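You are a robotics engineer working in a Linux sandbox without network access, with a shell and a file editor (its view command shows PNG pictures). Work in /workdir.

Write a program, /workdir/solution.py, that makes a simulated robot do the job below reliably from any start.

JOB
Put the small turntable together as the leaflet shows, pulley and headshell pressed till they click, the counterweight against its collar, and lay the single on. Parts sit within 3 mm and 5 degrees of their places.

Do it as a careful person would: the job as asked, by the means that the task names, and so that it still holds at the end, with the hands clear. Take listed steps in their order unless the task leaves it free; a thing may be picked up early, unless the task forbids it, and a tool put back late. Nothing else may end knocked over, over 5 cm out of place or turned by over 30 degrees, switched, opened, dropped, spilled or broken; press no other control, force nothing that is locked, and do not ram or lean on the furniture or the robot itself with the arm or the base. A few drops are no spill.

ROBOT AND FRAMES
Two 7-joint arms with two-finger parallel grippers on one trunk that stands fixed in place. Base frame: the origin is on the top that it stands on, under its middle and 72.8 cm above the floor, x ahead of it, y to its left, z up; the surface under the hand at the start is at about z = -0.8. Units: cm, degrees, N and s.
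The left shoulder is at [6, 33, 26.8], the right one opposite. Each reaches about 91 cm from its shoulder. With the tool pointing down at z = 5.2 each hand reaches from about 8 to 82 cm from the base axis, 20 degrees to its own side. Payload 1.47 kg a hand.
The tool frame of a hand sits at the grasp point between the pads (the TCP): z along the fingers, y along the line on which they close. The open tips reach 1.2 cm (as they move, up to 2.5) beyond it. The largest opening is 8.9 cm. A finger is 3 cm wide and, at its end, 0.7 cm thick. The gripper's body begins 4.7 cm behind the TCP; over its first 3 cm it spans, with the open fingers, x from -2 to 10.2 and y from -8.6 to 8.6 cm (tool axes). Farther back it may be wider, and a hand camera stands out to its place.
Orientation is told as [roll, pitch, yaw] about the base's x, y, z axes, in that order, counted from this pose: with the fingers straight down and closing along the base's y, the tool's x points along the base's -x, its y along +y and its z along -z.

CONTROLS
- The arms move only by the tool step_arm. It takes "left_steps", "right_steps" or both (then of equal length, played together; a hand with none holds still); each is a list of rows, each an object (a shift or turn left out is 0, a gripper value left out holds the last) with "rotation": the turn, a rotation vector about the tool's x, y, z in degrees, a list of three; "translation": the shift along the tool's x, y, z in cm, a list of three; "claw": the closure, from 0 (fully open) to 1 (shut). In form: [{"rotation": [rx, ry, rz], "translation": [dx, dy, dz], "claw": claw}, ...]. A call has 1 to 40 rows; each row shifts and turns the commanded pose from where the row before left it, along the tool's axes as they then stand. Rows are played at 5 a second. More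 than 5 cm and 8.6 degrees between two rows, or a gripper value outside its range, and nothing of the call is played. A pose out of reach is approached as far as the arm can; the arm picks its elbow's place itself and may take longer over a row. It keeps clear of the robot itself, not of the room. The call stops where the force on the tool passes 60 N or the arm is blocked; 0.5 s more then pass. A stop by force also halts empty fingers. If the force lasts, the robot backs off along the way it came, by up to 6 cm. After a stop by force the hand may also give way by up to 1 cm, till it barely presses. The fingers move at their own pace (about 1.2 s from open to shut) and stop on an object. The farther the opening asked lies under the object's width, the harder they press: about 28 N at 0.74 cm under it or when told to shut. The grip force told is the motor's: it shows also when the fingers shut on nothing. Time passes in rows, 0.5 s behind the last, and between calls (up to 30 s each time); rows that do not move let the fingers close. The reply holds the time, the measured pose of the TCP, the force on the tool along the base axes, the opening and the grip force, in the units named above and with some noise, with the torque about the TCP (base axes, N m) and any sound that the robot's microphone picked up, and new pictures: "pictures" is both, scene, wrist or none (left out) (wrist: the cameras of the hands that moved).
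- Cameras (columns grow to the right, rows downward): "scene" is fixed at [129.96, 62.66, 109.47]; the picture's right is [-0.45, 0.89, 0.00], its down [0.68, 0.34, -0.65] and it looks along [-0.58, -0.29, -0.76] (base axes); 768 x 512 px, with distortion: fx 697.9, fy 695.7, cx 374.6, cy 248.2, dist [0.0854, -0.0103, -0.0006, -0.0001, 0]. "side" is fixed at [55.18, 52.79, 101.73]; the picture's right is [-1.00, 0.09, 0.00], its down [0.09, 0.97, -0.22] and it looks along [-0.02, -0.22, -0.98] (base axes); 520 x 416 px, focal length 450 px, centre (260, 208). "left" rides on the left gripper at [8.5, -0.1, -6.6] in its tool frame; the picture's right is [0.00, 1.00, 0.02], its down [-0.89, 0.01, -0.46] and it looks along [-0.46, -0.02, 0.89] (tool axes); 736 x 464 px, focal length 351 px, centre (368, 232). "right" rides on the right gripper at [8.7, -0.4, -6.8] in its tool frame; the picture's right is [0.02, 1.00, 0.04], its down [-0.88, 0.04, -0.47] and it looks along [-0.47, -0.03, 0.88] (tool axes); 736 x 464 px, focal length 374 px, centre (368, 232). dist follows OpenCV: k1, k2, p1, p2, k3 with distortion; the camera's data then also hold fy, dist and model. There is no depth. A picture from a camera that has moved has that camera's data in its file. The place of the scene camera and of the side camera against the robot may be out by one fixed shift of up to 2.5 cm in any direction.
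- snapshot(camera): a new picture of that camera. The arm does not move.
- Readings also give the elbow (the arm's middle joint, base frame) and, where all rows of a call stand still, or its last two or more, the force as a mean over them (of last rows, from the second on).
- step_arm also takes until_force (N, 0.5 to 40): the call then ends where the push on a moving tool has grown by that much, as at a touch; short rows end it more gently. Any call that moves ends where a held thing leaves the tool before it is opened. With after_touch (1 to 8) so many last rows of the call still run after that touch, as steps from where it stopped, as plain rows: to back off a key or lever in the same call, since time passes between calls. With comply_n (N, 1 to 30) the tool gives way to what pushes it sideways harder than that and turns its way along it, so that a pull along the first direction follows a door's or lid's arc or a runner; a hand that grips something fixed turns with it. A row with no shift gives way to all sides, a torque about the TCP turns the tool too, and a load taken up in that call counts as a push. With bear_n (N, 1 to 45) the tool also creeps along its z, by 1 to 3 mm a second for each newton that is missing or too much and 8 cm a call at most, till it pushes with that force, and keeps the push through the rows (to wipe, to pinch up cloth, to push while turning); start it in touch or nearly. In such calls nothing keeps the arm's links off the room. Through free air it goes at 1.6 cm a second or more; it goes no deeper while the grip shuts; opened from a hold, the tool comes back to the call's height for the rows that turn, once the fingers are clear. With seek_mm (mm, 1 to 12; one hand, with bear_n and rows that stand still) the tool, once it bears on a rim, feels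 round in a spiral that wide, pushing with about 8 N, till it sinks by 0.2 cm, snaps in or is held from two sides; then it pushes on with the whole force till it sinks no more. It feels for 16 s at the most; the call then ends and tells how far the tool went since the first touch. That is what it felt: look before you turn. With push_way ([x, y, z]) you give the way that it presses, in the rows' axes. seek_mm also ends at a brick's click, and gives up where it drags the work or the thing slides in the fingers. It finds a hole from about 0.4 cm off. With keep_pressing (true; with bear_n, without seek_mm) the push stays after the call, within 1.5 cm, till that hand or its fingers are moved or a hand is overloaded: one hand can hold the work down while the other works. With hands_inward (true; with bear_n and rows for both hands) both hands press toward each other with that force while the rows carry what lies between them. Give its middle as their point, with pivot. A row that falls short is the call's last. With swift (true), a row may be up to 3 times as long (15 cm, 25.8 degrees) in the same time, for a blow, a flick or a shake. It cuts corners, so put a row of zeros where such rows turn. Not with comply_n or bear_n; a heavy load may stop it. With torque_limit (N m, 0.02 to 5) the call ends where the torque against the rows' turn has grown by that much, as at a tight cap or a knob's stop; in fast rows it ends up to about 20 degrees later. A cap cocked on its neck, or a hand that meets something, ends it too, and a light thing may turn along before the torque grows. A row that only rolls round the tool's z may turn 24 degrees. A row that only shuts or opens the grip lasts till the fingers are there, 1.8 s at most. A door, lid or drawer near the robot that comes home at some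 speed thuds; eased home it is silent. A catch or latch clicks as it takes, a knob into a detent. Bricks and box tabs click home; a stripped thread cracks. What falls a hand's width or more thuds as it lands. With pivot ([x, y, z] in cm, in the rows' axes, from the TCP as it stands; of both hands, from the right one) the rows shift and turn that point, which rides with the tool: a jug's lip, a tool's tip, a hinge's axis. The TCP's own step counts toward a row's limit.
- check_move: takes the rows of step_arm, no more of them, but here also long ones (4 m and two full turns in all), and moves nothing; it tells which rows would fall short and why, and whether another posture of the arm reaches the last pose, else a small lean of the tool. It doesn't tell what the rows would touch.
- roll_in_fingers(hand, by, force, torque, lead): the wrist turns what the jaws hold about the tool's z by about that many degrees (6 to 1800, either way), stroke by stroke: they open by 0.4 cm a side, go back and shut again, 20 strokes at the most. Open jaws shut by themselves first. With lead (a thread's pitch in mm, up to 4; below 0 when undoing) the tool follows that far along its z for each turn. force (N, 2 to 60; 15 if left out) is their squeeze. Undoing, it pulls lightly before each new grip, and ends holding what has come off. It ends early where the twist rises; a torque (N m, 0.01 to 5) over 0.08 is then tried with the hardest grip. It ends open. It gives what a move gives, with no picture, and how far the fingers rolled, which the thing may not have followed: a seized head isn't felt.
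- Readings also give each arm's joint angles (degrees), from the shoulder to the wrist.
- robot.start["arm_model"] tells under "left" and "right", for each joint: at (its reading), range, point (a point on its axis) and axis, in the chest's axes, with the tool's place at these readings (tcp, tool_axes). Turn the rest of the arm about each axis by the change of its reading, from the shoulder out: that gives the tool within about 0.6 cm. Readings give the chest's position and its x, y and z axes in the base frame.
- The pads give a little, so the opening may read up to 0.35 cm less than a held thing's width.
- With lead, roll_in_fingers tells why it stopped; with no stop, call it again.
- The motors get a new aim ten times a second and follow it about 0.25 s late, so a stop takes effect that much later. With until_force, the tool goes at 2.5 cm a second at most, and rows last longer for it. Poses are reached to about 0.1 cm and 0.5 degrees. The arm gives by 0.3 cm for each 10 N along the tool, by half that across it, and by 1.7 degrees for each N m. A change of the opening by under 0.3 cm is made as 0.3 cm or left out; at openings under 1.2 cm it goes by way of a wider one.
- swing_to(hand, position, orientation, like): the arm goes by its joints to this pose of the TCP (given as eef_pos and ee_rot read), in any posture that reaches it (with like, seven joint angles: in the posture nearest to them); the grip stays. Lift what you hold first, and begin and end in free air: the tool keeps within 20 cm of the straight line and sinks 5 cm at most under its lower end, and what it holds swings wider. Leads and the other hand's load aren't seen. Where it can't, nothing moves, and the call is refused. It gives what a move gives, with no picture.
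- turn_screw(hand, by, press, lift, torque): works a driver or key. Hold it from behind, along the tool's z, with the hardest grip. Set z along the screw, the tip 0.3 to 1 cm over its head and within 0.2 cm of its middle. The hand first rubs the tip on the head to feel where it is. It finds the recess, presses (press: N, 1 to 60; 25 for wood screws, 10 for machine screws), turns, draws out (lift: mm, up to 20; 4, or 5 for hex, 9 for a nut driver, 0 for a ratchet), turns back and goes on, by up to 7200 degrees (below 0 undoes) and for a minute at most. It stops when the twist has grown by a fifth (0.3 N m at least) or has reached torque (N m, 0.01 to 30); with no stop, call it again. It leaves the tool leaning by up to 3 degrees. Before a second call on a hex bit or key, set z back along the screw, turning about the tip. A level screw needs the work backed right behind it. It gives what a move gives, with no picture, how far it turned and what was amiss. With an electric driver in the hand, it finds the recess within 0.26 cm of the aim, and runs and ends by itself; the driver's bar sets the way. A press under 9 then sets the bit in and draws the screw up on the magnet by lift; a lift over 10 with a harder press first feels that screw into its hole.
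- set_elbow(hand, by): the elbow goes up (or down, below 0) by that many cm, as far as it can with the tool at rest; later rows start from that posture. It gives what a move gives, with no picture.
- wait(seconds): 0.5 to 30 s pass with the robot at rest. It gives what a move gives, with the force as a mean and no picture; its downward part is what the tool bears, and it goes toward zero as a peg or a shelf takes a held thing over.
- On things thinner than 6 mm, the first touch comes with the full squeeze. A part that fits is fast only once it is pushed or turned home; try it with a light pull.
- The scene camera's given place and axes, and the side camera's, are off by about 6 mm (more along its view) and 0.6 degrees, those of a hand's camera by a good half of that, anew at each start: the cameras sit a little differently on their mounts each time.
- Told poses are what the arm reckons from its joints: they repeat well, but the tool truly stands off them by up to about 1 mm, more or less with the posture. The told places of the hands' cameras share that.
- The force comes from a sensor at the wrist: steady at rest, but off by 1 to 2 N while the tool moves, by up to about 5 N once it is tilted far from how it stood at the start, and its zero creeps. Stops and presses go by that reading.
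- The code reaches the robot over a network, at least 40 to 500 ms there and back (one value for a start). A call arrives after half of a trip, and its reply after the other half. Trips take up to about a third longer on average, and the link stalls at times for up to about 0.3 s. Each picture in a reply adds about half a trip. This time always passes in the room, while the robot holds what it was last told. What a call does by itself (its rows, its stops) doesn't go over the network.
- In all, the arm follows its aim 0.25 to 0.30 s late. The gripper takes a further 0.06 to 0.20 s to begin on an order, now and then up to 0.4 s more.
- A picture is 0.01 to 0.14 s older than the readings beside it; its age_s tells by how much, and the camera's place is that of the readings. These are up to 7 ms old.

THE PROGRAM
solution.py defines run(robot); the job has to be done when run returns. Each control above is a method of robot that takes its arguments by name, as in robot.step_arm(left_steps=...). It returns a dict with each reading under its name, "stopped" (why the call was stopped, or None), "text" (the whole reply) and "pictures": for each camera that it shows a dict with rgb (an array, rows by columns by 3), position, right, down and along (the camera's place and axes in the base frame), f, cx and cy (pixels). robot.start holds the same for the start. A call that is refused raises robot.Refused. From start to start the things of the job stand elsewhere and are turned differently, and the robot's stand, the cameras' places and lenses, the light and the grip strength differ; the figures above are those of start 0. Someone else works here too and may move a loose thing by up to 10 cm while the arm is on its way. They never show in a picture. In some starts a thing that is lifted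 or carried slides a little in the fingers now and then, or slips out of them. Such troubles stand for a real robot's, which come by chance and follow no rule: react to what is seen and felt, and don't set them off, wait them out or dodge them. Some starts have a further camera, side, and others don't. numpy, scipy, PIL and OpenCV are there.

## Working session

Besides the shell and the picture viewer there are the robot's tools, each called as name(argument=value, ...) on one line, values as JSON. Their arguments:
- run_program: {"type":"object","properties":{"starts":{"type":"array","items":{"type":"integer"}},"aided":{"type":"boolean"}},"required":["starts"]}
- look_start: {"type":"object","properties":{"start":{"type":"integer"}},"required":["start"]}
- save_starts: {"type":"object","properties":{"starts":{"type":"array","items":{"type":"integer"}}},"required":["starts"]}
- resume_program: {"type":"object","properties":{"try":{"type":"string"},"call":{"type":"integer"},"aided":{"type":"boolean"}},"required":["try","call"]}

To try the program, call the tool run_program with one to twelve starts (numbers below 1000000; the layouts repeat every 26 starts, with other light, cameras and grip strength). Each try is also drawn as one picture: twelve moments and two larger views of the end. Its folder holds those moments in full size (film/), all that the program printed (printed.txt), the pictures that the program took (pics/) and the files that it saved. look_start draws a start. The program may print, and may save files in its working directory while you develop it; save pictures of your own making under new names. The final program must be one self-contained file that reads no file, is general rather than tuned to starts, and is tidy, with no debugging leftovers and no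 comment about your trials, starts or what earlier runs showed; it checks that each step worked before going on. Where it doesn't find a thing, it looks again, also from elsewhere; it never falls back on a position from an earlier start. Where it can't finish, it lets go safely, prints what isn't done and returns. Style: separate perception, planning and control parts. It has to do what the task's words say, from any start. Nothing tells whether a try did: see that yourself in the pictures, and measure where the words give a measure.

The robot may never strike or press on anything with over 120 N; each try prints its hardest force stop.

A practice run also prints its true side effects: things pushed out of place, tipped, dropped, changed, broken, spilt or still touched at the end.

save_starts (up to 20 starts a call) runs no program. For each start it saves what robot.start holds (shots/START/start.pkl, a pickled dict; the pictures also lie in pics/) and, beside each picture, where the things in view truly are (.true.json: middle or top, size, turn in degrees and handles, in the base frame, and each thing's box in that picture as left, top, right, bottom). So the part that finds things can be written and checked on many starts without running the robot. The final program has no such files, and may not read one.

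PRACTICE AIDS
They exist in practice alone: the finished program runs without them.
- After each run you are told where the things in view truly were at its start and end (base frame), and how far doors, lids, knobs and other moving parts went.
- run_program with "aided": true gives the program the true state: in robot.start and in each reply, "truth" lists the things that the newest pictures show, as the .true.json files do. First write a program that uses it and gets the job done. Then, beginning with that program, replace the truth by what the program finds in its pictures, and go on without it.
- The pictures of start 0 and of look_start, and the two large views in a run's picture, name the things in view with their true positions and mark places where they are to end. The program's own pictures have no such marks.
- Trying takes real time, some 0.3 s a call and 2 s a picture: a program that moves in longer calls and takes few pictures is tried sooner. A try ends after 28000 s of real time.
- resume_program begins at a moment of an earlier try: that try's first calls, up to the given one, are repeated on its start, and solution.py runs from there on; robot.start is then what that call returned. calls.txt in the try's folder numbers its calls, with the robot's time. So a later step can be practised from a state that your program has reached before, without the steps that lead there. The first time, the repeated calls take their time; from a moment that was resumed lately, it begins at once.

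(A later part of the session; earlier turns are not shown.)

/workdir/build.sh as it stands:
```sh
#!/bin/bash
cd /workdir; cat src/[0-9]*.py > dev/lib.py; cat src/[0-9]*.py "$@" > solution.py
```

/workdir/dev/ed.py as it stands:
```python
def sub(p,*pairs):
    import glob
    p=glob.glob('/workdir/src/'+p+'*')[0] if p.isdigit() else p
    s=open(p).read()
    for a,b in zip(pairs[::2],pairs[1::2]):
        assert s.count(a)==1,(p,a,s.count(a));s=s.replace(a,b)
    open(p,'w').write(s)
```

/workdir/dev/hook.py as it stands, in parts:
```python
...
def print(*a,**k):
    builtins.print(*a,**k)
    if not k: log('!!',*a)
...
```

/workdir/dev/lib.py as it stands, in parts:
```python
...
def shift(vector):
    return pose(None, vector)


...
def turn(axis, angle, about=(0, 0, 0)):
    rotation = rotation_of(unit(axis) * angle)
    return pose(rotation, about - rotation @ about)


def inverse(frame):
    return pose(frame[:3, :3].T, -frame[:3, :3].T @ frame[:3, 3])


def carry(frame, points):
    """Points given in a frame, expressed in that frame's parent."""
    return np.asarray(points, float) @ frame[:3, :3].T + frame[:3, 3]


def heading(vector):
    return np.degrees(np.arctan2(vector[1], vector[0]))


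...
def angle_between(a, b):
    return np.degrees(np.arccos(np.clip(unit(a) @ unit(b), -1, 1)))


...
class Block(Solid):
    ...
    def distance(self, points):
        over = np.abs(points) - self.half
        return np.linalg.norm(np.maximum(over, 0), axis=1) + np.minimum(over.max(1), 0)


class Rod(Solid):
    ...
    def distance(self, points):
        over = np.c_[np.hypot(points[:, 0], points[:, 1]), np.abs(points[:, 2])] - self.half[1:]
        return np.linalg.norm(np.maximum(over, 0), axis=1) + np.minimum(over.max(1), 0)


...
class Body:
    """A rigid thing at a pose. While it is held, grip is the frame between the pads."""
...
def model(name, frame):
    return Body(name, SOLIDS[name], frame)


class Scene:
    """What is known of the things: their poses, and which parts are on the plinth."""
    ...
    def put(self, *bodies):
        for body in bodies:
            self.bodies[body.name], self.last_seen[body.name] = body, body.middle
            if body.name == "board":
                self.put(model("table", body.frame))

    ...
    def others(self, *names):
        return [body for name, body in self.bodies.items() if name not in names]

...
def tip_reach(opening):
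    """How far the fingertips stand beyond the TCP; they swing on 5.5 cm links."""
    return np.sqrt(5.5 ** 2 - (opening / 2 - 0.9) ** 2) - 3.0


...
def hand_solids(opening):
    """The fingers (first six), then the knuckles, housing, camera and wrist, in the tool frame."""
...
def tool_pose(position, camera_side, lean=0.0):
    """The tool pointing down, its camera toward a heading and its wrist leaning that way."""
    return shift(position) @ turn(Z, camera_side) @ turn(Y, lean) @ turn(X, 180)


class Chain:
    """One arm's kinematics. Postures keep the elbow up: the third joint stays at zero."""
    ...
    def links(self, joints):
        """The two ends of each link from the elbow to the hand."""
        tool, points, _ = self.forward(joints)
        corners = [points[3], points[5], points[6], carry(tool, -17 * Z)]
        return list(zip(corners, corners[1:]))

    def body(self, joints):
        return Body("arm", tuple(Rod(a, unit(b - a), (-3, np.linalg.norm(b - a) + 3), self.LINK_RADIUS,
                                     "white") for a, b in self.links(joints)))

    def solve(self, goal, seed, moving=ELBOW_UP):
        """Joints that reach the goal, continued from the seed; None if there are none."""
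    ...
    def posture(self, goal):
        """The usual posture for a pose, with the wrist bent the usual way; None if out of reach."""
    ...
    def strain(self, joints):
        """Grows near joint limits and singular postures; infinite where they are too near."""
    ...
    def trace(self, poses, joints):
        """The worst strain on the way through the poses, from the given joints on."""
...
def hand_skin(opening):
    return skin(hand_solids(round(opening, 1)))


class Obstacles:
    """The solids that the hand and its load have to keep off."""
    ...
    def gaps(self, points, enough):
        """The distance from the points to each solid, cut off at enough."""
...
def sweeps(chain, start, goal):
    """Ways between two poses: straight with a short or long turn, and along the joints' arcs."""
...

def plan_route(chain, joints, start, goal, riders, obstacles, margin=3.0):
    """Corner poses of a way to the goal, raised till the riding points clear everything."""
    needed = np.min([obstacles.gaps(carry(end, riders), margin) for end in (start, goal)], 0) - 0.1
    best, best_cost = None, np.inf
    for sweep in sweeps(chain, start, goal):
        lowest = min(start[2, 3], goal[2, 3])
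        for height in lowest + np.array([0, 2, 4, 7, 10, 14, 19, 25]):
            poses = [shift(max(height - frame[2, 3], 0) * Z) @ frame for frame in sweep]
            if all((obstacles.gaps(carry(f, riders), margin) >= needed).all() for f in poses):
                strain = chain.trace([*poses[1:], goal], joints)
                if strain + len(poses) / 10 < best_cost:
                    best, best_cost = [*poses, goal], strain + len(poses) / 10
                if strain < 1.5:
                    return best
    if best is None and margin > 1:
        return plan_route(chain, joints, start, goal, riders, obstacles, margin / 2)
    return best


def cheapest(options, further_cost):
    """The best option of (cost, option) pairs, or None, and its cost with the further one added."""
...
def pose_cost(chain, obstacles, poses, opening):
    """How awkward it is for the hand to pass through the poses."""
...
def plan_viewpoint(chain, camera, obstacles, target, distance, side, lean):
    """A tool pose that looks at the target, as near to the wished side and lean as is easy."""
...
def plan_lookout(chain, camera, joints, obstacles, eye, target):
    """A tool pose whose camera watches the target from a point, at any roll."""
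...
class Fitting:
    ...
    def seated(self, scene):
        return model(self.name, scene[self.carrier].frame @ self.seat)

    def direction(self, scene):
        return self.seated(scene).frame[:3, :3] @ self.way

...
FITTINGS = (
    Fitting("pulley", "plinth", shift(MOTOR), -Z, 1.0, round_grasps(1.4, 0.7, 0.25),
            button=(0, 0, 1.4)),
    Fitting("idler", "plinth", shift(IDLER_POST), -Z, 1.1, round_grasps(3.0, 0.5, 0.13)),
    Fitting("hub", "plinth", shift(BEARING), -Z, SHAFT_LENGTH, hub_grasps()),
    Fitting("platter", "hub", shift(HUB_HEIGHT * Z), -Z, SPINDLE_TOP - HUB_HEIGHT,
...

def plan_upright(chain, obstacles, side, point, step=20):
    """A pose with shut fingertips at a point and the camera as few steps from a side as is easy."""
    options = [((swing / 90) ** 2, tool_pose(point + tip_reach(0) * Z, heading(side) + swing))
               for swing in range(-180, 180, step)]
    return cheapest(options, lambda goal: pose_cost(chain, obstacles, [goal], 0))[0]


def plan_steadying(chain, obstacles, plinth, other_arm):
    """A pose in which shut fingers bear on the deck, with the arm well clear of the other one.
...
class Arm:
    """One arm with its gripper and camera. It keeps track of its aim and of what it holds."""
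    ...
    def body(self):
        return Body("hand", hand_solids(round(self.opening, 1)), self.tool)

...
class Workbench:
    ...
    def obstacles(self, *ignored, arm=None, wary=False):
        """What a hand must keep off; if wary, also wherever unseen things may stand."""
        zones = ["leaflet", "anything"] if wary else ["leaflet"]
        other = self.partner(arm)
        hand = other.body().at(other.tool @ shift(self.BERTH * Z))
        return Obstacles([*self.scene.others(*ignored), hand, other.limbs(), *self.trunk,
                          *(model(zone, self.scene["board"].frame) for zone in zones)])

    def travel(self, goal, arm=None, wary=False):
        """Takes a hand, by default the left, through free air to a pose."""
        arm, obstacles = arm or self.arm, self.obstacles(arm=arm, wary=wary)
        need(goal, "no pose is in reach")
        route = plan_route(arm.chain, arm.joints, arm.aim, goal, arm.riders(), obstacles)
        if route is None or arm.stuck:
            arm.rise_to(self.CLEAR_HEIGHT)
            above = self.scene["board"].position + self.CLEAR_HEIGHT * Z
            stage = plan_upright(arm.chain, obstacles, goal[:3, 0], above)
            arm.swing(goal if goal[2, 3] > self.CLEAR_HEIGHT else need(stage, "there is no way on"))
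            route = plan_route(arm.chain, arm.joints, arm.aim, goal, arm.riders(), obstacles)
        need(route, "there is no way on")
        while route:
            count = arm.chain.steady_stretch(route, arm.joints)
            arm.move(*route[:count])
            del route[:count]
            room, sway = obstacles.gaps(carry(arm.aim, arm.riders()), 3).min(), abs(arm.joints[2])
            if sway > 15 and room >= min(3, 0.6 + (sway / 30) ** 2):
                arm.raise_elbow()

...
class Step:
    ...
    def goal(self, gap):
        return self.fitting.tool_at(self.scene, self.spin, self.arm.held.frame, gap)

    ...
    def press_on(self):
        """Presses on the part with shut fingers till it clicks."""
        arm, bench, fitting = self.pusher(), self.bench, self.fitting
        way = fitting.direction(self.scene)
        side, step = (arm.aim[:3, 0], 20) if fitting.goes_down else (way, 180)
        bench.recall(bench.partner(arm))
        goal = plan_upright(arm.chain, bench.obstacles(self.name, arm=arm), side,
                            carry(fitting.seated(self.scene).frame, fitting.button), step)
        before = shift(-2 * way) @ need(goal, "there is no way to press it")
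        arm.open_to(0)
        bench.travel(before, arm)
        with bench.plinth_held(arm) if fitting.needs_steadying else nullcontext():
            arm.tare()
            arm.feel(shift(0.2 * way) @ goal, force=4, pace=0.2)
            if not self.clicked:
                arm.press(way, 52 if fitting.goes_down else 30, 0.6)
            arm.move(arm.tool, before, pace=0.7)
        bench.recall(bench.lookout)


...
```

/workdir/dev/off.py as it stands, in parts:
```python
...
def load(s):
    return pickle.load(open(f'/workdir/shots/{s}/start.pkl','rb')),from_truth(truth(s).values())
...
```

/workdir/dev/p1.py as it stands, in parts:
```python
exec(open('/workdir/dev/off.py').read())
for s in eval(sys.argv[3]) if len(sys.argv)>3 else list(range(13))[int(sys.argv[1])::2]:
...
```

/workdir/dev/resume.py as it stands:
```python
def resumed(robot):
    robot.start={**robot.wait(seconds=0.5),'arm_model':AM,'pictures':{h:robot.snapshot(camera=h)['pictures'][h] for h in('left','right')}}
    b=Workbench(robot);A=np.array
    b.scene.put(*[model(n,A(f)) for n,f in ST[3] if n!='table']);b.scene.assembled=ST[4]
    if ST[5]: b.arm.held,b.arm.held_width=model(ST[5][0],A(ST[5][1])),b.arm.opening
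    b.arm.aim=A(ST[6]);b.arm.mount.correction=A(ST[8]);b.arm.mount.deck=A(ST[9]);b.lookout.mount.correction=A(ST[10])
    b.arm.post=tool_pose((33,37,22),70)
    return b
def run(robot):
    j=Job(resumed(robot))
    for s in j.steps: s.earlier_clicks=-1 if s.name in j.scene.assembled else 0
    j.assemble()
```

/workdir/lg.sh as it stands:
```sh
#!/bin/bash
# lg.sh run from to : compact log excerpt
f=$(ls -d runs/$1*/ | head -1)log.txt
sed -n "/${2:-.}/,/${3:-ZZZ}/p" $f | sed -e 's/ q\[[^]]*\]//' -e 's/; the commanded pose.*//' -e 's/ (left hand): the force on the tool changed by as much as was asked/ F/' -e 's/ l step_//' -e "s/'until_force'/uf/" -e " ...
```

```bash
cd /workdir && cat > /tmp/e2.py <<'EOF'
exec(open('dev/ed.py').read())
sub('47','''def plan_upright(chain, obstacles, side, point, step=20):
    """A pose with shut fingertips at a point and the camera as few steps from a side as is easy."""
    options = [((swing / 90) ** 2, tool_pose(point + tip_reach(0) * Z, heading(side) + swing))
               for swing in range(-180, 180, step)]
    return cheapest(options, lambda goal: pose_cost(chain, obstacles, [goal], 0))[0]
''','''def plan_upright(chain, obstacles, tool, point):
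    """A pose, turned as little from the tool's as is easy, with shut fingertips at a point."""
    options = [((swing / 90) ** 2, tool_pose(point + tip_reach(0) * Z, heading(tool[:3, 0]) + swing))
               for swing in range(-180, 180, 20)]
    return cheapest(options, lambda goal: pose_cost(chain, obstacles, [goal], 0))[0]


def plan_pressing(chain, obstacles, tool, scene, fitting):
    """A pose in which shut fingers press a part: downward with their tips, else with their edge."""
    button, way = carry(fitting.seated(scene).frame, fitting.button), fitting.direction(scene)
    if fitting.goes_down:
        return plan_upright(chain, obstacles, tool, button)
    options = [(swing / 45 + (roll / 15) ** 2,
                shift(button) @ turn(way, roll) @ tool_pose(tip_reach(0) * Z, heading(way) + swing))
               for swing, roll in product((0, 180), range(-40, 41, 10))]
    return cheapest(options, lambda goal: pose_cost(
        chain, obstacles, [shift(8 * Z - 2 * way) @ goal, goal, shift(0.7 * way) @ goal], 0))[0]
''')
sub('70','plan_upright(arm.chain, obstacles, goal[:3, 0], above)','plan_upright(arm.chain, obstacles, goal, above)')
sub('80','''        side, step = (arm.aim[:3, 0], 20) if fitting.goes_down else (way, 180)
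''','','''        goal = plan_upright(arm.chain, bench.obstacles(self.name, arm=arm), side,
                            carry(fitting.seated(self.scene).frame, fitting.button), step)
''','''        goal = plan_pressing(arm.chain, bench.obstacles(self.name, arm=arm), arm.aim, self.scene,
                             fitting)
''')
EOF
python3 /tmp/e2.py; ./build.sh dev/dbg.py dev/state.py dev/resume.py dev/hook.py
cat > dev/p2.py <<'EOF'
exec(open('/workdir/dev/off.py').read())
for s in eval(sys.argv[1]):
    d,B=load(s);S=Scene();S.put(*B.values());L=Chain(d,'left');R=Chain(d,'right')
    class RR: start=d
    ra,la=Arm(RR,'right'),Arm(RR,'left');bd=S['board'].frame;LK=plan_lookout(R,ra.camera,ra.joints,Obstacles([model('leaflet',bd)]),*carry(bd,[(-14,-30,45),(0,-3,6)]))
    for f in FITTINGS[:7]: S.put(f.seated(S));S.assembled.append(f.name)
    def ob(c,T,*ign): return Obstacles([*S.others(*ign),model('leaflet',bd),Body('h',hand_solids(0.),T@shift(2*Z)),c.body(c.posture(T))])
    LP=plan_viewpoint(L,la.camera,ob(R,LK),carry(bd,(-27,9,0)),31,70,0)
    way=f.direction(S);(P,PP),(H,HP)=((R,LK),(L,LP)) if way[1]>.5 else ((L,LP),(R,LK))
    G=plan_pressing(P,ob(H,HP,f.name),PP,S,f)
    if G is None: print(s,'no press');continue
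    Bf=shift(-2*way)@G;r1=plan_route(P,P.posture(PP),PP,Bf,hand_skin(0),ob(H,HP));LL=P.body(P.posture(Bf))
    K=plan_steadying(H,ob(P,Bf),S['plinth'],LL)
    if K is None: print(s,'no hold');continue
    q=H.posture(HP);rt=plan_route(H,q,HP,K@shift(-7*Z),hand_skin(0),ob(P,Bf));m=h=99
    for p_ in rt or []: q=H.solve(p_,q);m=min(m,LL.distance(np.concatenate([np.linspace(*l,8) for l in H.links(q)])).min()-7);h=min(h,LL.distance(carry(p_,hand_skin(0))).min())
    print(s,P is R,'roll %.0f side %.0f'%(angle_between(G[:3,2],-Z),angle_between(G[:3,0],way)),r1 and len(r1),'[%s l%.0f link %.0f hand %.0f]'%(carry(inverse(S['plinth'].frame)@K,2.4*Z)[:2].round(),angle_between(K[:3,2],-Z),m,h),flush=True)
EOF
export OMP_NUM_THREADS=1 OPENBLAS_NUM_THREADS=1; (python3 dev/p2.py [0,26,2,4,6,8,10,12] > /tmp/a0 2>&1 & python3 dev/p2.py [52,1,3,5,7,9,11] > /tmp/a1 2>&1; wait); cat /tmp/a0 /tmp/a1
```

```text
0 True roll 20 side 0 16 [[5. 8.] l15 link 11 hand 12]
26 True roll 20 side 0 None [[5. 8.] l15 link 12 hand 12]
2 False roll 0 side 0 18 [[5. 8.] l15 link 9 hand 8]
4 False roll 0 side 0 19 [[2. 8.] l0 link 7 hand 9]
6 False roll 0 side 0 21 [[5. 7.] l15 link 8 hand 8]
8 False roll 0 side 0 19 [[5. 8.] l15 link 9 hand 9]
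10 False roll 0 side 0 16 [[5. 8.] l15 link 9 hand 10]
12 False roll 0 side 0 21 [[2. 8.] l0 link 8 hand 4]
52 True roll 20 side 0 16 [[5. 8.] l15 link 12 hand 12]
1 False roll 0 side 0 16 [[5. 8.] l15 link 9 hand 9]
3 False roll 0 side 0 21 [[5. 8.] l15 link 11 hand 10]
5 False roll 0 side 0 21 [[5. 8.] l15 link 12 hand 11]
7 False roll 0 side 0 20 [[5. 7.] l15 link 8 hand 8]
9 False roll 0 side 0 20 [[5. 7.] l15 link 8 hand 7]
11 False roll 0 side 0 17 [[5. 7.] l15 link 8 hand 7]
```

resume_program(try="028_start26", call=210, aided=true)

```text
start 26: the program ran to its end; ended at 654 s after 106 calls; force stops 0; side effects: none; picture: runs/030_start26/film.png
truly, at the start (base frame, cm): turntable plinth middle [60.4, 20.5, 5.0], turned 3.0 degrees; idler wheel middle [59.6, 36.1, 0.6], turned -173.0 degrees; platter hub middle [82.8, 33.8, 2.7], turned -99.0 degrees; teal platter middle [34.2, 18.0, 2.8], turned 49.0 degrees; tone arm middle [22.1, 22.6, 4.2], turned -179.0 degrees; counterweight middle [47.2, 33.3, 1.3], turned 180.0 degrees; centre adaptor middle [68.8, 38.0, 0.5], turned 60.0 degrees; vinyl single middle [84.2, 18.9, 2.7], turned 180.0 degrees; motor pulley middle [62.5, 34.9, 0.8], turned 59.0 degrees; headshell middle [37.0, 32.6, 1.2], turned 72.0 degrees; leaflet middle [60.3, -10.4, 12.5], turned 178.0 degrees; red work board middle [58.3, 22.3, 2.5], turned -179.0 degrees
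truly, at the end (base frame, cm): turntable plinth middle [60.4, 20.5, 5.0], turned 3.0 degrees; platter hub middle [56.9, 20.3, 6.9], turned -46.0 degrees; teal platter middle [56.9, 20.3, 7.9], turned 31.0 degrees; tone arm middle [69.7, 23.2, 8.4], turned 3.0 degrees; counterweight middle [69.4, 29.6, 9.3], turned 3.0 degrees; centre adaptor middle [68.8, 38.0, 0.5], turned 60.0 degrees; vinyl single middle [84.2, 18.9, 2.7], turned 180.0 degrees; motor pulley middle [51.8, 16.3, 6.4], turned 119.0 degrees; headshell middle [70.9, 13.7, 9.0], turned 3.0 degrees; red work board middle [58.3, 22.3, 2.5], turned -179.0 degrees; leaflet middle [60.3, -10.4, 12.5], turned 178.0 degrees
headshell: there is no way on
headshell: there is no way to press it
headshell: there is no way to press it
headshell: there is no way to press it
headshell: there is no way to press it
headshell: there is no way to press it
headshell: there is no way to press it
headshell: there is no way to press it
headshell: there is no way to press it
```

```bash
cd /workdir && W=170 ./lg.sh 030 "let_go headshell" "attempt 0 adaptor" | grep -v "^best_fit\|^wide_fit\|^-- measure" | head -70
```

```text
-- let_go headshell @17
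  ~ headshell [70.8, 13.9, 9.2] -> [70.9, 13.7, 9.0] 3.0 96
  #18 420.0 1  p[70.09,14.69,10.9] r[-0.3,0.1,-87.1] F[-0.1,-0.1,-0.1] w2.56 
  #19 422.2 7  p[70.08,14.69,14.94] r[-0.3,0.1,-87.1] F[-0.2,0.0,-0.3] w2.56 
-- press_on headshell @20
  #21 428.1 6  p[70.11,14.64,24.03] r[-0.2,0.1,-87.1] F[-0.1,0.0,-0.1] w2.56 
  #22 430.2 l swing 0  p[58.26,22.26,26.55] r[0.0,0.2,-129.9] F[-0.1,0.2,0.1] w2.56 
  #23 434.8 l swing 0  p[58.29,22.23,26.54] r[-0.1,0.2,-129.9] F[0.0,0.2,0.1] w2.56 
  #24 439.4 r step_ 1  p[50.59,-6.84,35.52] r[40.3,34.9,-35.2] F[-1.4,-0.8,-0.4] w0.0 
!! headshell: there is no way on
==== -- attempt 1 headshell @24
  #25 443.6 l wait 0 {'seconds': 2} p[58.3,22.22,26.54] r[-0.1,0.2,-129.9] F[0.0,0.2,0.0] w2.56 
  #27 447.8 14  p[68.92,9.28,28.7] r[-5.9,3.8,140.2] F[0.1,0.0,-0.2] w2.56 
  #28 449.8 1  p[68.93,9.31,28.68] r[-6.0,3.8,140.3] F[0.0,0.1,-0.1] w8.88 
  #30 452.9 9  p[65.11,10.57,28.22] r[0.2,24.8,-170.0] F[-0.1,-0.2,-0.1] w8.88 
  #32 456.3 10  p[70.27,19.21,28.24] r[14.8,-6.5,-122.2] F[-0.1,-0.3,-0.3] w8.88 
sits: False [0.36 0.25] 
-- press_on headshell @33
  #34 462.6 l swing 0  p[58.25,22.3,26.54] r[0.1,0.0,-130.0] F[0.0,0.0,0.0] w8.88 
  #35 468.2 l swing 0  p[58.29,22.26,26.59] r[0.0,-0.1,-129.9] F[0.3,-0.1,-0.2] w8.88 
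!! headshell: there is no way to press it
==== -- attempt 2 headshell @35
  #36 473.7 l wait 0 {'seconds': 2} p[58.29,22.26,26.59] r[0.0,-0.1,-129.9] F[0.3,0.0,-0.1] w8.88 
  #38 476.5 6  p[71.38,17.02,28.39] r[12.6,-1.6,-141.2] F[-0.3,-0.4,-0.1] w8.88 
  #40 480.1 10  p[67.32,9.08,28.19] r[15.6,19.7,-83.9] F[0.0,-0.2,-0.1] w8.88 
  #42 482.9 7  p[69.89,19.51,27.74] r[0.1,-10.2,-70.0] F[0.0,0.1,0.0] w8.88 
sits: False [0.32 0.12] 
-- press_on headshell @43
  #44 488.1 l swing 0  p[58.32,22.26,26.52] r[0.1,-0.1,-129.9] F[-0.1,-0.1,-0.1] w8.88 
  #45 492.6 l swing 0  p[58.31,22.31,26.59] r[0.1,-0.1,-130.0] F[-0.3,-0.1,0.0] w8.88 
!! headshell: there is no way to press it
==== -- attempt 3 headshell @45
  #46 498.1 l wait 0 {'seconds': 2} p[58.31,22.31,26.59] r[0.1,-0.1,-130.0] F[-0.5,-0.1,-0.1] w8.88 
  #48 500.8 6  p[71.77,16.02,28.77] r[11.0,0.4,-150.8] F[-0.1,-0.1,0.1] w8.88 
  #50 503.7 7  p[68.13,7.73,28.13] r[0.1,25.1,-130.0] F[0.0,-0.1,-0.2] w8.88 
  #52 507.1 10  p[71.0,19.61,27.88] r[-0.1,-10.2,-79.7] F[-0.2,-0.3,0.0] w8.88 
sits: False [0.36 0.11] 
-- press_on headshell @53
  #54 512.8 l swing 0  p[58.29,22.23,26.54] r[0.1,0.2,-130.2] F[-0.1,0.1,0.5] w8.88 
  #55 517.9 l swing 0  p[58.33,22.24,26.53] r[0.0,0.1,-130.0] F[0.0,0.0,0.3] w8.88 
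!! headshell: there is no way to press it
==== -- attempt 4 headshell @55
  #56 523.5 l wait 0 {'seconds': 2} p[58.33,22.24,26.53] r[0.0,0.1,-130.0] F[0.0,0.0,0.3] w8.88 
  #58 527.7 14  p[68.92,9.11,28.63] r[-6.0,3.7,140.3] F[0.1,-0.4,0.0] w8.88 
  #60 530.9 9  p[65.09,10.27,28.19] r[0.1,25.2,-170.0] F[-0.4,-0.2,-0.2] w8.88 
  #62 534.2 10  p[70.28,18.92,28.1] r[14.7,-6.4,-122.2] F[-0.6,-0.1,-0.2] w8.88 
sits: False [0.35 0.19] 
-- press_on headshell @63
  #64 540.1 l swing 0  p[58.32,22.27,26.56] r[0.1,0.2,-129.9] F[0.2,-0.1,0.4] w8.88 
  #65 545.9 l swing 0  p[58.34,22.24,26.56] r[-0.1,0.1,-129.9] F[0.2,0.0,0.2] w8.88 
!! headshell: there is no way to press it
==== -- attempt 5 headshell @65
  #66 551.1 l wait 0 {'seconds': 2} p[58.34,22.24,26.56] r[-0.1,0.1,-129.9] F[0.1,0.0,0.1] w8.88 
  #68 553.8 6  p[71.48,17.1,28.47] r[12.6,-1.6,-141.4] F[-0.2,-0.1,0.0] w8.88 
  #70 557.4 10  p[67.34,9.08,28.25] r[15.5,19.9,-84.2] F[0.0,0.0,0.0] w8.88 
  #72 560.2 7  p[69.83,19.63,27.76] r[0.0,-10.1,-70.1] F[0.0,0.1,0.4] w8.88 
sits: False [0.35 0.15] 
-- press_on headshell @73
  #74 566.1 l swing 0  p[58.29,22.24,26.6] r[0.0,0.2,-130.1] F[-0.2,0.0,0.2] w8.88 
  #75 571.5 l swing 0  p[58.32,22.24,26.59] r[0.0,0.1,-130.0] F[-0.1,0.1,0.0] w8.88 
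!! headshell: there is no way to press it
==== -- attempt 6 headshell @75
  #76 576.6 l wait 0 {'seconds': 2} p[58.32,22.24,26.59] r[0.0,0.1,-130.0] F[-0.2,0.1,0.1] w8.88 
  #78 579.4 6  p[71.7,15.99,28.71] r[11.0,0.3,-150.9] F[-0.2,0.0,-0.2] w8.88 
  #80 582.2 7  p[68.11,7.63,28.08] r[0.1,25.2,-129.8] F[0.0,0.1,0.1] w8.88 
  #82 585.7 10  p[70.99,19.5,27.86] r[0.0,-10.1,-80.0] F[-0.1,0.0,-0.3] w8.88 
sits: False [0.35 0.19] 
-- press_on headshell @83
  #84 591.1 l swing 0  p[58.27,22.23,26.55] r[0.1,0.3,-130.2] F[-0.1,-0.2,0.2] w8.88 
  #85 595.8 l swing 0  p[58.32,22.25,26.56] r[0.0,0.2,-130.1] F[-0.2,0.1,-0.1] w8.88 
```

```bash
cd /workdir && sed -i "s/tool_pose((33,37,22),70)/plan_viewpoint(b.arm.chain,b.arm.camera,b.obstacles(wary=True),carry(b.scene['board'].frame,(-27,9,0)),31,70,0)/" dev/resume.py && ./build.sh dev/dbg.py dev/state.py dev/resume.py dev/hook.py
```

```text
(no output)
```

resume_program(try="028_start26", call=210, aided=true)

```text
start 26: the program ran to its end; ended at 623 s after 118 calls; force stops 0; side effects: none; picture: runs/031_start26/film.png
truly, at the start (base frame, cm): turntable plinth middle [60.4, 20.5, 5.0], turned 3.0 degrees; idler wheel middle [59.6, 36.1, 0.6], turned -173.0 degrees; platter hub middle [82.8, 33.8, 2.7], turned -99.0 degrees; teal platter middle [34.2, 18.0, 2.8], turned 49.0 degrees; tone arm middle [22.1, 22.6, 4.2], turned -179.0 degrees; counterweight middle [47.2, 33.3, 1.3], turned 180.0 degrees; centre adaptor middle [68.8, 38.0, 0.5], turned 60.0 degrees; vinyl single middle [84.2, 18.9, 2.7], turned 180.0 degrees; motor pulley middle [62.5, 34.9, 0.8], turned 59.0 degrees; headshell middle [37.0, 32.6, 1.2], turned 72.0 degrees; leaflet middle [60.3, -10.4, 12.5], turned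 178.0 degrees; red work board middle [58.3, 22.3, 2.5], turned -179.0 degrees
truly, at the end (base frame, cm): turntable plinth middle [60.4, 20.5, 5.0], turned 3.0 degrees; platter hub middle [56.9, 20.3, 6.9], turned -46.0 degrees; teal platter middle [56.9, 20.3, 7.9], turned 31.0 degrees; tone arm middle [69.7, 23.2, 8.4], turned 3.0 degrees; counterweight middle [69.4, 29.6, 9.3], turned 3.0 degrees; centre adaptor middle [68.8, 38.0, 0.5], turned 60.0 degrees; vinyl single middle [84.2, 18.9, 2.7], turned 180.0 degrees; motor pulley middle [51.8, 16.3, 6.4], turned 119.0 degrees; headshell middle [70.9, 13.7, 9.0], turned 3.0 degrees; red work board middle [58.3, 22.3, 2.5], turned -179.0 degrees; leaflet middle [60.3, -10.4, 12.5], turned 178.0 degrees
headshell: there is no way on
headshell: there is no way on
headshell: there is no way on
headshell: there is no way on
headshell: there is no way on
headshell: there is no way on
headshell: there is no way on
headshell: there is no way on
headshell: there is no way on
```

```bash
cd /workdir && W=150 ./lg.sh 031 "let_go headshell" "attempt 0 adaptor" | grep -v "^best_fit\|^wide_fit\|^-- measure" | head -45
```

```text
-- let_go headshell @17
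  #18 419.6 1  p[70.09,14.67,10.92] r[-0.7,0.2,-87.0] F[-0.2,0.0,0.1] w2.56 
  #19 421.8 7  p[70.05,14.68,14.98] r[-0.7,0.2,-87.0] F[-0.4,0.1,-0.3] w2.56 
-- press_on headshell @20
  #21 426.1 12  p[39.79,33.16,20.19] r[-14.8,-3.8,-109.5] F[0.1,0.4,0.0] w2.56 
  #22 428.1 1  p[39.86,33.15,20.15] r[-14.9,-3.8,-109.5] F[0.0,0.1,-0.1] w8.88 
  #23 430.5 r step_ 1  p[50.59,-6.86,35.52] r[40.3,34.9,-35.2] F[-1.3,-0.9,-0.4] w0.0 
!! headshell: there is no way on
==== -- attempt 1 headshell @23
  #24 435.3 l wait 0 {'seconds': 2} p[39.86,33.15,20.15] r[-14.9,-3.8,-109.5] F[0.0,0.2,0.0] w8.88 
  #26 439.7 15  p[65.32,12.29,27.56] r[-6.8,2.4,154.1] F[0.0,-0.1,-0.1] w8.88 
  #27 441.2 l swing 0  p[65.28,12.35,27.56] r[-7.1,2.7,154.2] F[-0.5,-0.3,0.1] w8.88 
  #28 442.8 4  p[68.96,9.38,28.56] r[-5.9,3.8,140.2] F[-0.1,-0.1,-0.3] w8.88 
  #30 445.9 9  p[65.07,10.56,28.21] r[0.0,25.0,-169.9] F[-0.3,-0.2,0.4] w8.88 
  #32 449.3 10  p[70.25,19.18,28.15] r[14.6,-6.4,-122.0] F[-0.5,0.1,0.1] w8.88 
sits: False [0.31 0.17] 
-- press_on headshell @33
  #34 454.1 11  p[39.85,33.15,19.96] r[-14.6,-3.7,-109.6] F[-0.2,0.1,0.0] w8.88 
  #35 455.1 1  p[39.88,33.14,19.95] r[-14.6,-3.7,-109.6] F[-0.2,0.0,-0.1] w8.88 
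  #36 456.3 r step_ 1  p[50.59,-6.85,35.52] r[40.3,34.9,-35.2] F[-1.4,-0.8,-0.2] w0.0 
!! headshell: there is no way on
==== -- attempt 2 headshell @36
  #37 461.0 l wait 0 {'seconds': 2} p[39.88,33.14,19.95] r[-14.6,-3.7,-109.6] F[-0.2,0.0,-0.1] w8.88 
  #39 464.8 12  p[71.4,17.03,28.43] r[12.4,-1.8,-141.3] F[-0.5,-0.1,0.0] w8.88 
  #41 468.2 10  p[67.34,9.15,28.33] r[15.4,19.7,-84.0] F[-0.1,0.3,-0.4] w8.88 
  #42 469.7 l swing 0  p[67.42,9.16,28.26] r[15.2,19.7,-84.3] F[-0.2,0.0,-0.3] w8.88 
  #44 472.5 7  p[69.89,19.6,27.9] r[-0.1,-10.3,-69.9] F[-0.3,-0.1,0.1] w8.88 
sits: False [0.33 0.12] 
-- press_on headshell @45
  #46 477.5 11  p[39.88,33.22,19.96] r[-14.4,-4.0,-109.3] F[0.3,0.1,0.2] w8.88 
  #47 478.6 1  p[39.89,33.23,19.98] r[-14.4,-4.0,-109.3] F[0.0,0.1,0.2] w8.88 
  #48 479.8 r step_ 1  p[50.59,-6.86,35.52] r[40.3,34.9,-35.2] F[-1.3,-0.9,-0.1] w0.0 
!! headshell: there is no way on
==== -- attempt 3 headshell @48
  #49 485.1 l wait 0 {'seconds': 2} p[39.89,33.23,19.99] r[-14.4,-4.0,-109.3] F[0.0,0.2,0.2] w8.88 
  #51 489.0 12  p[71.83,15.98,28.76] r[11.1,0.4,-150.9] F[-0.1,-0.2,0.5] w8.88 
  #53 492.0 7  p[68.1,7.66,28.06] r[-0.2,25.0,-130.1] F[-0.1,0.1,-0.1] w8.88 
  #55 495.4 10  p[71.0,19.6,27.88] r[-0.1,-10.1,-80.1] F[0.0,-0.2,-0.2] w8.88 
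sits: False [0.36 0.11] 
-- press_on headshell @56
  #57 500.1 11  p[39.86,33.27,19.96] r[-14.4,-3.7,-109.7] F[0.0,0.1,-0.2] w8.88 
  #58 501.1 1  p[39.9,33.23,19.96] r[-14.4,-3.7,-109.7] F[0.2,0.1,-0.3] w8.88 
  #59 502.3 r step_ 1  p[50.59,-6.86,35.52] r[40.3,34.9,-35.2] F[-1.2,-1.0,-0.2] w0.0 
!! headshell: there is no way on
==== -- attempt 4 headshell @59
```

```bash
cd /workdir && cat > /tmp/q1.py <<'EOF'
src=open('/workdir/dev/p2.py').read().split("    Bf=")[0].replace('eval(sys.argv[1])','[26]')
exec(src)
A=shift(-2*way)@G;o_=ob(H,HP);q=R.posture(LK);print(q,R.posture(A),A[:3,3],R.strain(R.posture(A)))
names=[b.name for b in [*S.others(),model('leaflet',bd),Body('h',hand_solids(0.)),L.body(q)] for s_ in b.solids if not isinstance(s_,Spot)]
for m in (1.5,):
  needed=np.min([o_.gaps(carry(e,hand_skin(0)),m) for e in (LK,A)],0)-.1
  for sw in sweeps(R,LK,A):
    o=[]
    for h in A[2,3]+np.array([0,2,4,7,10,14,19,25]):
        P=[shift(max(h-fr[2,3],0)*Z)@fr for fr in sw]
        gg=np.min([o_.gaps(carry(fr,hand_skin(0)),m)-needed for fr in P],0)
        o.append('%s:%.1f'%(names[gg.argmin()][:4],gg.min()) if gg.min()<0 else 's%.1f'%R.trace([*P[1:],A],q))
    print(m,o)
for h in (0,4,8,12,16,20): print(h,R.posture(shift(h*Z)@A))
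EOF
OMP_NUM_THREADS=1 python3 /tmp/q1.py
```

```text
[  12.01   -5.19    0.    115.54   55.56   67.29 -141.55] [ 35.47  55.26   0.    58.87 -13.95  49.64 -49.97] [69.72  8.31 11.08] 0.0
1.5 ['leaf:-1.8', 'leaf:-1.8', 'leaf:-1.8', 'leaf:-1.8', 'leaf:-1.8', 'leaf:-1.3', 'sinf', 'sinf']
1.5 ['leaf:-3.2', 'leaf:-3.2', 'leaf:-3.2', 'leaf:-3.2', 'leaf:-3.2', 'leaf:-2.2', 'sinf', 'sinf']
1.5 ['leaf:-0.8', 'leaf:-0.8', 'leaf:-0.8', 'leaf:-0.8', 'leaf:-0.8', 'leaf:-0.8', 'sinf', 'sinf']
1.5 ['sinf', 'sinf', 'sinf', 'sinf', 'sinf', 'sinf', 'sinf', 'sinf']
1.5 ['leaf:-3.2', 'leaf:-3.2', 'leaf:-3.2', 'leaf:-3.2', 'leaf:-3.2', 'leaf:-2.2', 'sinf', 'sinf']
1.5 ['leaf:-4.0', 'leaf:-4.0', 'leaf:-4.0', 'leaf:-4.0', 'leaf:-2.3', 'leaf:-0.6', 'sinf', 'sinf']
1.5 ['leaf:-2.0', 'leaf:-2.0', 'leaf:-2.0', 'leaf:-2.0', 'leaf:-1.8', 'leaf:-0.9', 'sinf', 'sinf']
0 [ 35.47  55.26   0.    58.87 -13.95  49.64 -49.97]
4 [ 35.62  53.12   0.    56.11 -13.11  54.43 -51.24]
8 [ 35.78  52.13   0.    51.36 -12.35  60.06 -52.57]
12 [ 35.96  52.95   0.    43.46 -11.67  67.02 -54.02]
16 None
20 None
```

```bash
cd /workdir && cat > /tmp/e2.py <<'EOF'
exec(open('dev/ed.py').read())
sub('40','''def plan_route(chain, joints, start, goal, riders, obstacles, margin=3.0):''','''def plan_leg(chain, joints, start, goal, riders, obstacles, margin=3.0):''',
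'''        return plan_route(chain, joints, start, goal, riders, obstacles, margin / 2)
    return best
''','''        return plan_leg(chain, joints, start, goal, riders, obstacles, margin / 2)
    return best


def plan_route(chain, joints, start, goal, riders, obstacles):
    """A direct way to the goal or, failing that, one by a pose above and beside either end."""
    route = plan_leg(chain, joints, start, goal, riders, obstacles)
    for offset, end in product(((-12, 0, 10), (0, 12, 10), (12, 0, 10)), (goal, start)):
        via = shift(offset) @ end
        posture = None if route else chain.posture(via)
        if posture is not None and obstacles.gaps(carry(via, riders), 2).min() == 2:
            first = plan_leg(chain, joints, start, via, riders, obstacles)
            second = first and plan_leg(chain, posture, via, goal, riders, obstacles)
            route = second and first + second
    return route
''')
sub('dev/p2.py',"r1 and len(r1),","r1 and len(r1),len(plan_route(P,P.posture(Bf),Bf,PP,hand_skin(0),ob(H,HP)) or []),")
EOF
python3 /tmp/e2.py; ./build.sh dev/dbg.py dev/state.py dev/resume.py dev/hook.py; OMP_NUM_THREADS=1 python3 dev/p2.py [26]
```

```text
26 True roll 20 side 0 20 16 [[5. 8.] l15 link 12 hand 12]
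```

resume_program(try="028_start26", call=210, aided=true)

```text
start 26: the program ran to its end; ended at 640 s after 129 calls; force stops 0; side effects: none; picture: runs/032_start26/film.png
truly, at the start (base frame, cm): turntable plinth middle [60.4, 20.5, 5.0], turned 3.0 degrees; idler wheel middle [59.6, 36.1, 0.6], turned -173.0 degrees; platter hub middle [82.8, 33.8, 2.7], turned -99.0 degrees; teal platter middle [34.2, 18.0, 2.8], turned 49.0 degrees; tone arm middle [22.1, 22.6, 4.2], turned -179.0 degrees; counterweight middle [47.2, 33.3, 1.3], turned 180.0 degrees; centre adaptor middle [68.8, 38.0, 0.5], turned 60.0 degrees; vinyl single middle [84.2, 18.9, 2.7], turned 180.0 degrees; motor pulley middle [62.5, 34.9, 0.8], turned 59.0 degrees; headshell middle [37.0, 32.6, 1.2], turned 72.0 degrees; leaflet middle [60.3, -10.4, 12.5], turned 178.0 degrees; red work board middle [58.3, 22.3, 2.5], turned -179.0 degrees
truly, at the end (base frame, cm): turntable plinth middle [60.4, 20.5, 5.0], turned 3.0 degrees; platter hub middle [56.9, 20.3, 6.9], turned -48.0 degrees; teal platter middle [56.9, 20.3, 7.9], turned 29.0 degrees; tone arm middle [69.7, 23.3, 8.4], turned 3.0 degrees; counterweight middle [69.4, 29.6, 9.3], turned 3.0 degrees; centre adaptor middle [56.9, 20.3, 9.1], turned 108.0 degrees; vinyl single middle [56.9, 20.4, 8.5], turned 138.0 degrees; headshell middle [71.0, 14.0, 9.2], turned 3.0 degrees; red work board middle [58.3, 22.3, 2.5], turned -179.0 degrees; leaflet middle [60.3, -10.4, 12.5], turned 178.0 degrees
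```

```bash
cd /workdir && W=130 ./lg.sh 032 "press_on headshell" "attempt 0 adaptor" | grep -v "^best_fit\|^wide_fit\|^-- measure" | head -45
```

```text
-- press_on headshell @26
  #27 431.9 11  p[39.95,33.32,19.97] r[-14.6,-3.8,-109.5] F[-0.3,0.1,-0.1] w2.56 
  #28 433.9 1  p[39.97,33.26,20.03] r[-14.7,-3.8,-109.5] F[-0.1,0.2,0.2] w8.88 
  #29 436.2 r step_ 1  p[50.59,-6.86,35.52] r[40.3,34.9,-35.2] F[-1.3,-0.9,-0.3] w0.0 
  #30 441.7 r step_ 14  p[69.65,8.31,11.01] r[19.9,0.0,-87.2] F[0.8,0.2,0.0] w0.0 
  #31 450.3 1  p[39.97,33.26,20.02] r[-14.7,-3.8,-109.5] F[0.0,0.4,0.1] w0.0 
  #32 453.6 12  p[65.02,30.68,13.56] r[15.1,-0.1,-180.0] F[-0.2,0.2,-0.3] w0.0 
  #33 455.0 l swing 0  p[64.91,30.65,13.61] r[15.1,0.0,-179.9] F[-0.3,-0.1,-0.1] w0.0 
  #34 456.4 3  p[64.9,30.65,13.58] r[15.1,-0.1,-179.9] F[-0.4,-0.1,0.1] w0.0 
  #35 461.5 22 {uf: 4} p[64.92,28.85,6.82] r[15.1,-0.1,-179.9] F[-0.7,0.3,0.9] w0.0 stopped in row 21 F
  #36 462.5 1  p[64.94,28.86,6.81] r[15.1,0.0,-179.9] F[-0.9,0.6,4.5] w0.0 
  #37 463.6 1  p[64.94,28.86,6.81] r[15.1,0.0,-179.9] F[-3.2,0.7,8.1] w0.0 
  #38 464.6 1  p[64.94,28.87,6.81] r[15.2,0.0,-179.9] F[-5.1,-0.1,12.8] w0.0 
  #39 465.6 1  p[64.93,28.87,6.81] r[15.2,0.2,-179.9] F[-1.8,-0.2,15.3] w0.0 
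  #40 466.6 1  p[64.94,28.87,6.81] r[15.2,0.1,-179.9] F[-4.9,-0.2,20.6] w0.0 
  #41 467.7 1  p[64.94,28.87,6.81] r[15.2,0.2,-179.9] F[-4.6,0.4,23.1] w0.0 
  #42 468.8 1  p[64.93,28.87,6.81] r[15.2,0.4,-179.9] F[-4.4,-0.2,26.6] w0.0 
  #43 469.8 1  p[64.93,28.87,6.81] r[15.3,0.5,-179.9] F[-4.0,-0.7,30.6] w0.0 
  #44 470.8 1  p[64.93,28.87,6.81] r[15.3,0.6,-179.9] F[-5.0,-0.2,34.7] w0.0 
  #45 471.9 1  p[64.91,28.88,6.82] r[15.3,0.9,-179.9] F[-3.5,-0.4,37.6] w0.0 
  #46 473.3 r step_ 3  p[69.61,8.3,11.1] r[20.0,0.0,-87.1] F[1.1,0.2,0.0] w0.0 
  ~ headshell [70.9, 13.7, 9.0] -> [71.0, 13.9, 9.2] 3.0 90
  #47 476.9 r step_ 14 {uf: 4} p[69.64,10.22,11.09] r[20.0,-0.2,-87.2] F[1.0,-3.4,1.2] w0.0 
  #48 478.0 r step_ 1  p[69.61,10.23,11.1] r[20.0,-0.2,-87.3] F[1.2,-4.1,0.9] w0.0 
  #49 479.1 r step_ 1  p[69.67,10.25,11.12] r[20.0,-0.3,-87.4] F[1.5,-5.3,0.9] w0.0 
  #50 480.2 r step_ 1  p[69.71,10.26,11.13] r[20.0,-0.4,-87.4] F[1.2,-6.4,0.8] w0.0 
  #51 481.2 r step_ 1  p[69.71,10.26,11.13] r[20.0,-0.4,-87.4] F[1.1,-6.4,0.8] w0.0 
  #52 482.3 r step_ 1  p[69.73,10.28,11.13] r[20.0,-0.5,-87.5] F[0.8,-7.6,1.0] w0.0 
  #53 483.3 r step_ 1  p[69.74,10.29,11.13] r[20.0,-0.6,-87.5] F[0.8,-8.6,1.1] w0.0 
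  #54 484.3 r step_ 1  p[69.72,10.42,11.22] r[20.0,-0.6,-87.5] F[0.9,-9.1,1.2] w0.0 heard: snap
  #55 487.4 r step_ 7  p[69.64,8.27,10.93] r[20.0,0.0,-86.9] F[1.0,0.1,-0.2] w0.0 
  #56 490.1 9  p[64.81,30.65,13.6] r[15.0,0.2,-179.8] F[-0.4,0.2,-0.3] w0.0 
  #57 493.4 12  p[39.77,33.22,19.94] r[-14.2,-3.7,-109.5] F[0.2,0.1,-0.1] w0.0 
  #58 495.6 1  p[39.81,33.21,19.94] r[-14.2,-3.7,-109.6] F[0.2,0.2,0.0] w8.88 
  #59 497.8 r step_ 7  p[69.56,8.21,27.15] r[20.0,0.3,-87.1] F[0.8,-0.2,-0.2] w0.0 right hand out of reach, approached as far as t
  #60 510.8 r swing 0  p[50.57,-6.88,35.5] r[40.4,34.6,-35.1] F[-0.9,-1.1,-0.1] w0.0 
  #61 511.8 r step_ 1  p[50.57,-6.88,35.5] r[40.4,34.6,-35.1] F[-1.0,-1.1,-0.2] w0.0 
  #62 514.1 r step_ 1  p[50.57,-6.88,35.49] r[40.4,34.6,-35.1] F[-0.9,-1.0,-0.1] w8.88 
sits: True [0.01 0.02] 
==== -- attempt 0 adaptor @62
```

```bash
cd /workdir && grep "#59 " runs/032*/log.txt | cut -c1-600; grep -h "out of reach" runs/*/log.txt | grep -v "would meet" | sed -e 's/.*q\[/q[/' | cut -c1-260 | head -8
```

```text
  #59 497.8 r step_ 7  p[69.56,8.21,27.15] r[20.0,0.3,-87.1] F[0.8,-0.2,-0.2] w0.0 q[35,62,4,20,-15,81,-56] right hand out of reach, approached as far as the arm can: row 6 (row 6: the arm is stretched; short by 1.5 cm and 0.0 degrees)
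!! tone arm: a pose is out of reach
!! tone arm: a pose is out of reach
!! letting go: a pose is out of reach
!! letting go: a pose is out of reach
!! letting go: a pose is out of reach
!! tone arm: a pose is out of reach
!! tone arm: a pose is out of reach
!! letting go: a pose is out of reach
```

```bash
cd /workdir && cat > /tmp/e2.py <<'EOF'
exec(open('dev/ed.py').read())
sub('40','''                strain = chain.trace([*poses[1:], goal], joints)
''','''                onward = poses if height > start[2, 3] + 1 else poses[1:]
                strain = chain.trace([*onward, goal], joints)
''')
EOF
python3 /tmp/e2.py; ./build.sh dev/dbg.py dev/hook.py
cat > dev/chk.py <<'EOF'
# chk.py run-glob : judge the end truth of runs from their logs
import sys,glob,re,os
for d in sorted(glob.glob('/workdir/runs/'+sys.argv[1]+'*')):
    print(d,os.listdir(d))
EOF
python3 dev/chk.py 028; cat dev/dbg.py
```

```text
/workdir/runs/028_start26 ['log.txt', 'film', 'calls.txt', 'solution.py', 'printed.txt', 'pics', 'log.pkl', 'film.png']
# ---- dev helpers
import pickle, time
np.set_printoptions(precision=2,suppress=True,linewidth=200)
NAMES={'turntable plinth':'plinth','idler wheel':'idler','platter hub':'hub','teal platter':'platter','tone arm':'tone arm','counterweight':'counterweight','centre adaptor':'adaptor','vinyl single':'single','motor pulley':'pulley','headshell':'headshell','red work board':'board'}
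def from_truth(things):
    B={}
    for t in things:
        n=NAMES.get(t['name'])
        if not n: continue
        c=np.array(t['centre']);y=t['yaw']
        B[n]=model(n,shift(c)@{'plinth':turn(Z,y)@shift(-4.9*Z),'idler':shift(-.5*Z),'hub':shift(-1.1*Z),'platter':shift(-.5*Z),'tone arm':turn(Z,y-90)@shift((-4,0,-1.5)),'counterweight':turn(Z,y)@turn(X,90),
          'adaptor':shift(-.7*Z),'single':shift(-.09*Z),'pulley':shift(-.7*Z),'headshell':turn(Z,y-90)@shift((-2.1,-.7,.17)),'board':turn(Z,y+180)@shift(-2.37*Z)}[n])
    return B
LOGF=None
def log(*a):
    global LOGF
    if LOGF is None: LOGF=open('log.txt','w')
    print(*a,file=LOGF,flush=True)
class Spy:
    def __init__(s,r): s._r=r;s.start=r.start;s.Refused=r.Refused;s.n=0;s.truth={t['name']:t for t in r.start.get('truth') or []};s.last=None
    def __getattr__(s,k):
        f=getattr(s._r,k)
        def g(**kw):
            s.n+=1;o=f(**kw);s.last=o
            for t in o.get('truth') or []:
                p=s.truth.get(t['name']);s.truth[t['name']]=t
                if p and 'centre' in t and (np.linalg.norm(np.subtract(p['centre'],t['centre']))>.25): log('  ~',NAMES.get(t['name'],t['name']),p['centre'],'->',t['centre'],t.get('yaw'),t.get('tilt'))
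            if 'left_eef_pos' in o:
                h='right' if 'right_steps' in kw or kw.get('hand')=='right' else 'left'
                ex=[l for l in o['text'].split('\n') if not l.startswith(('left_','right_','chest','clock','right joints allow','left joints allow','truth'))]
                opts={a:b for a,b in kw.items() if a not in('left_steps','right_steps','hand','position','orientation','like','push_way')}
                log(f"  #{s.n} {o['clock']} {h[0]} {k[:5]} {len(kw.get(h+'_steps',[]))} {opts or ''} p{o[h+'_eef_pos']} r{o[h+'_ee_rot']} F{o[h+'_contact_force']} w{o[h+'_width']} q{[round(x) for x in o[h+'_joint angles']]}".replace(', ',','),' | '.join(ex))
            else: log(f"  #{s.n} snap {kw.get('camera')} v{len(VIEWLOG)}")
            return o
        return g
VIEWLOG=[]
_vi=View.__init__
def _vinit(s,picture,mount,fingers=()):
    _vi(s,picture,mount,fingers);s.index=len(VIEWLOG);VIEWLOG.append((picture,s))
View.__init__=_vinit
def dump_views(extra=None):
    pickle.dump(([({**p,'rgb':cv2.imencode('.png',np.ascontiguousarray(p['rgb']))[1]},v.mount.correction,[(f.name,f.frame,round(2*abs(f.solids[0].frame[1,3])-.65,1),len(f.solids)) for f in v.fingers]) for p,v in VIEWLOG],extra),open('log.pkl','wb'))
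```

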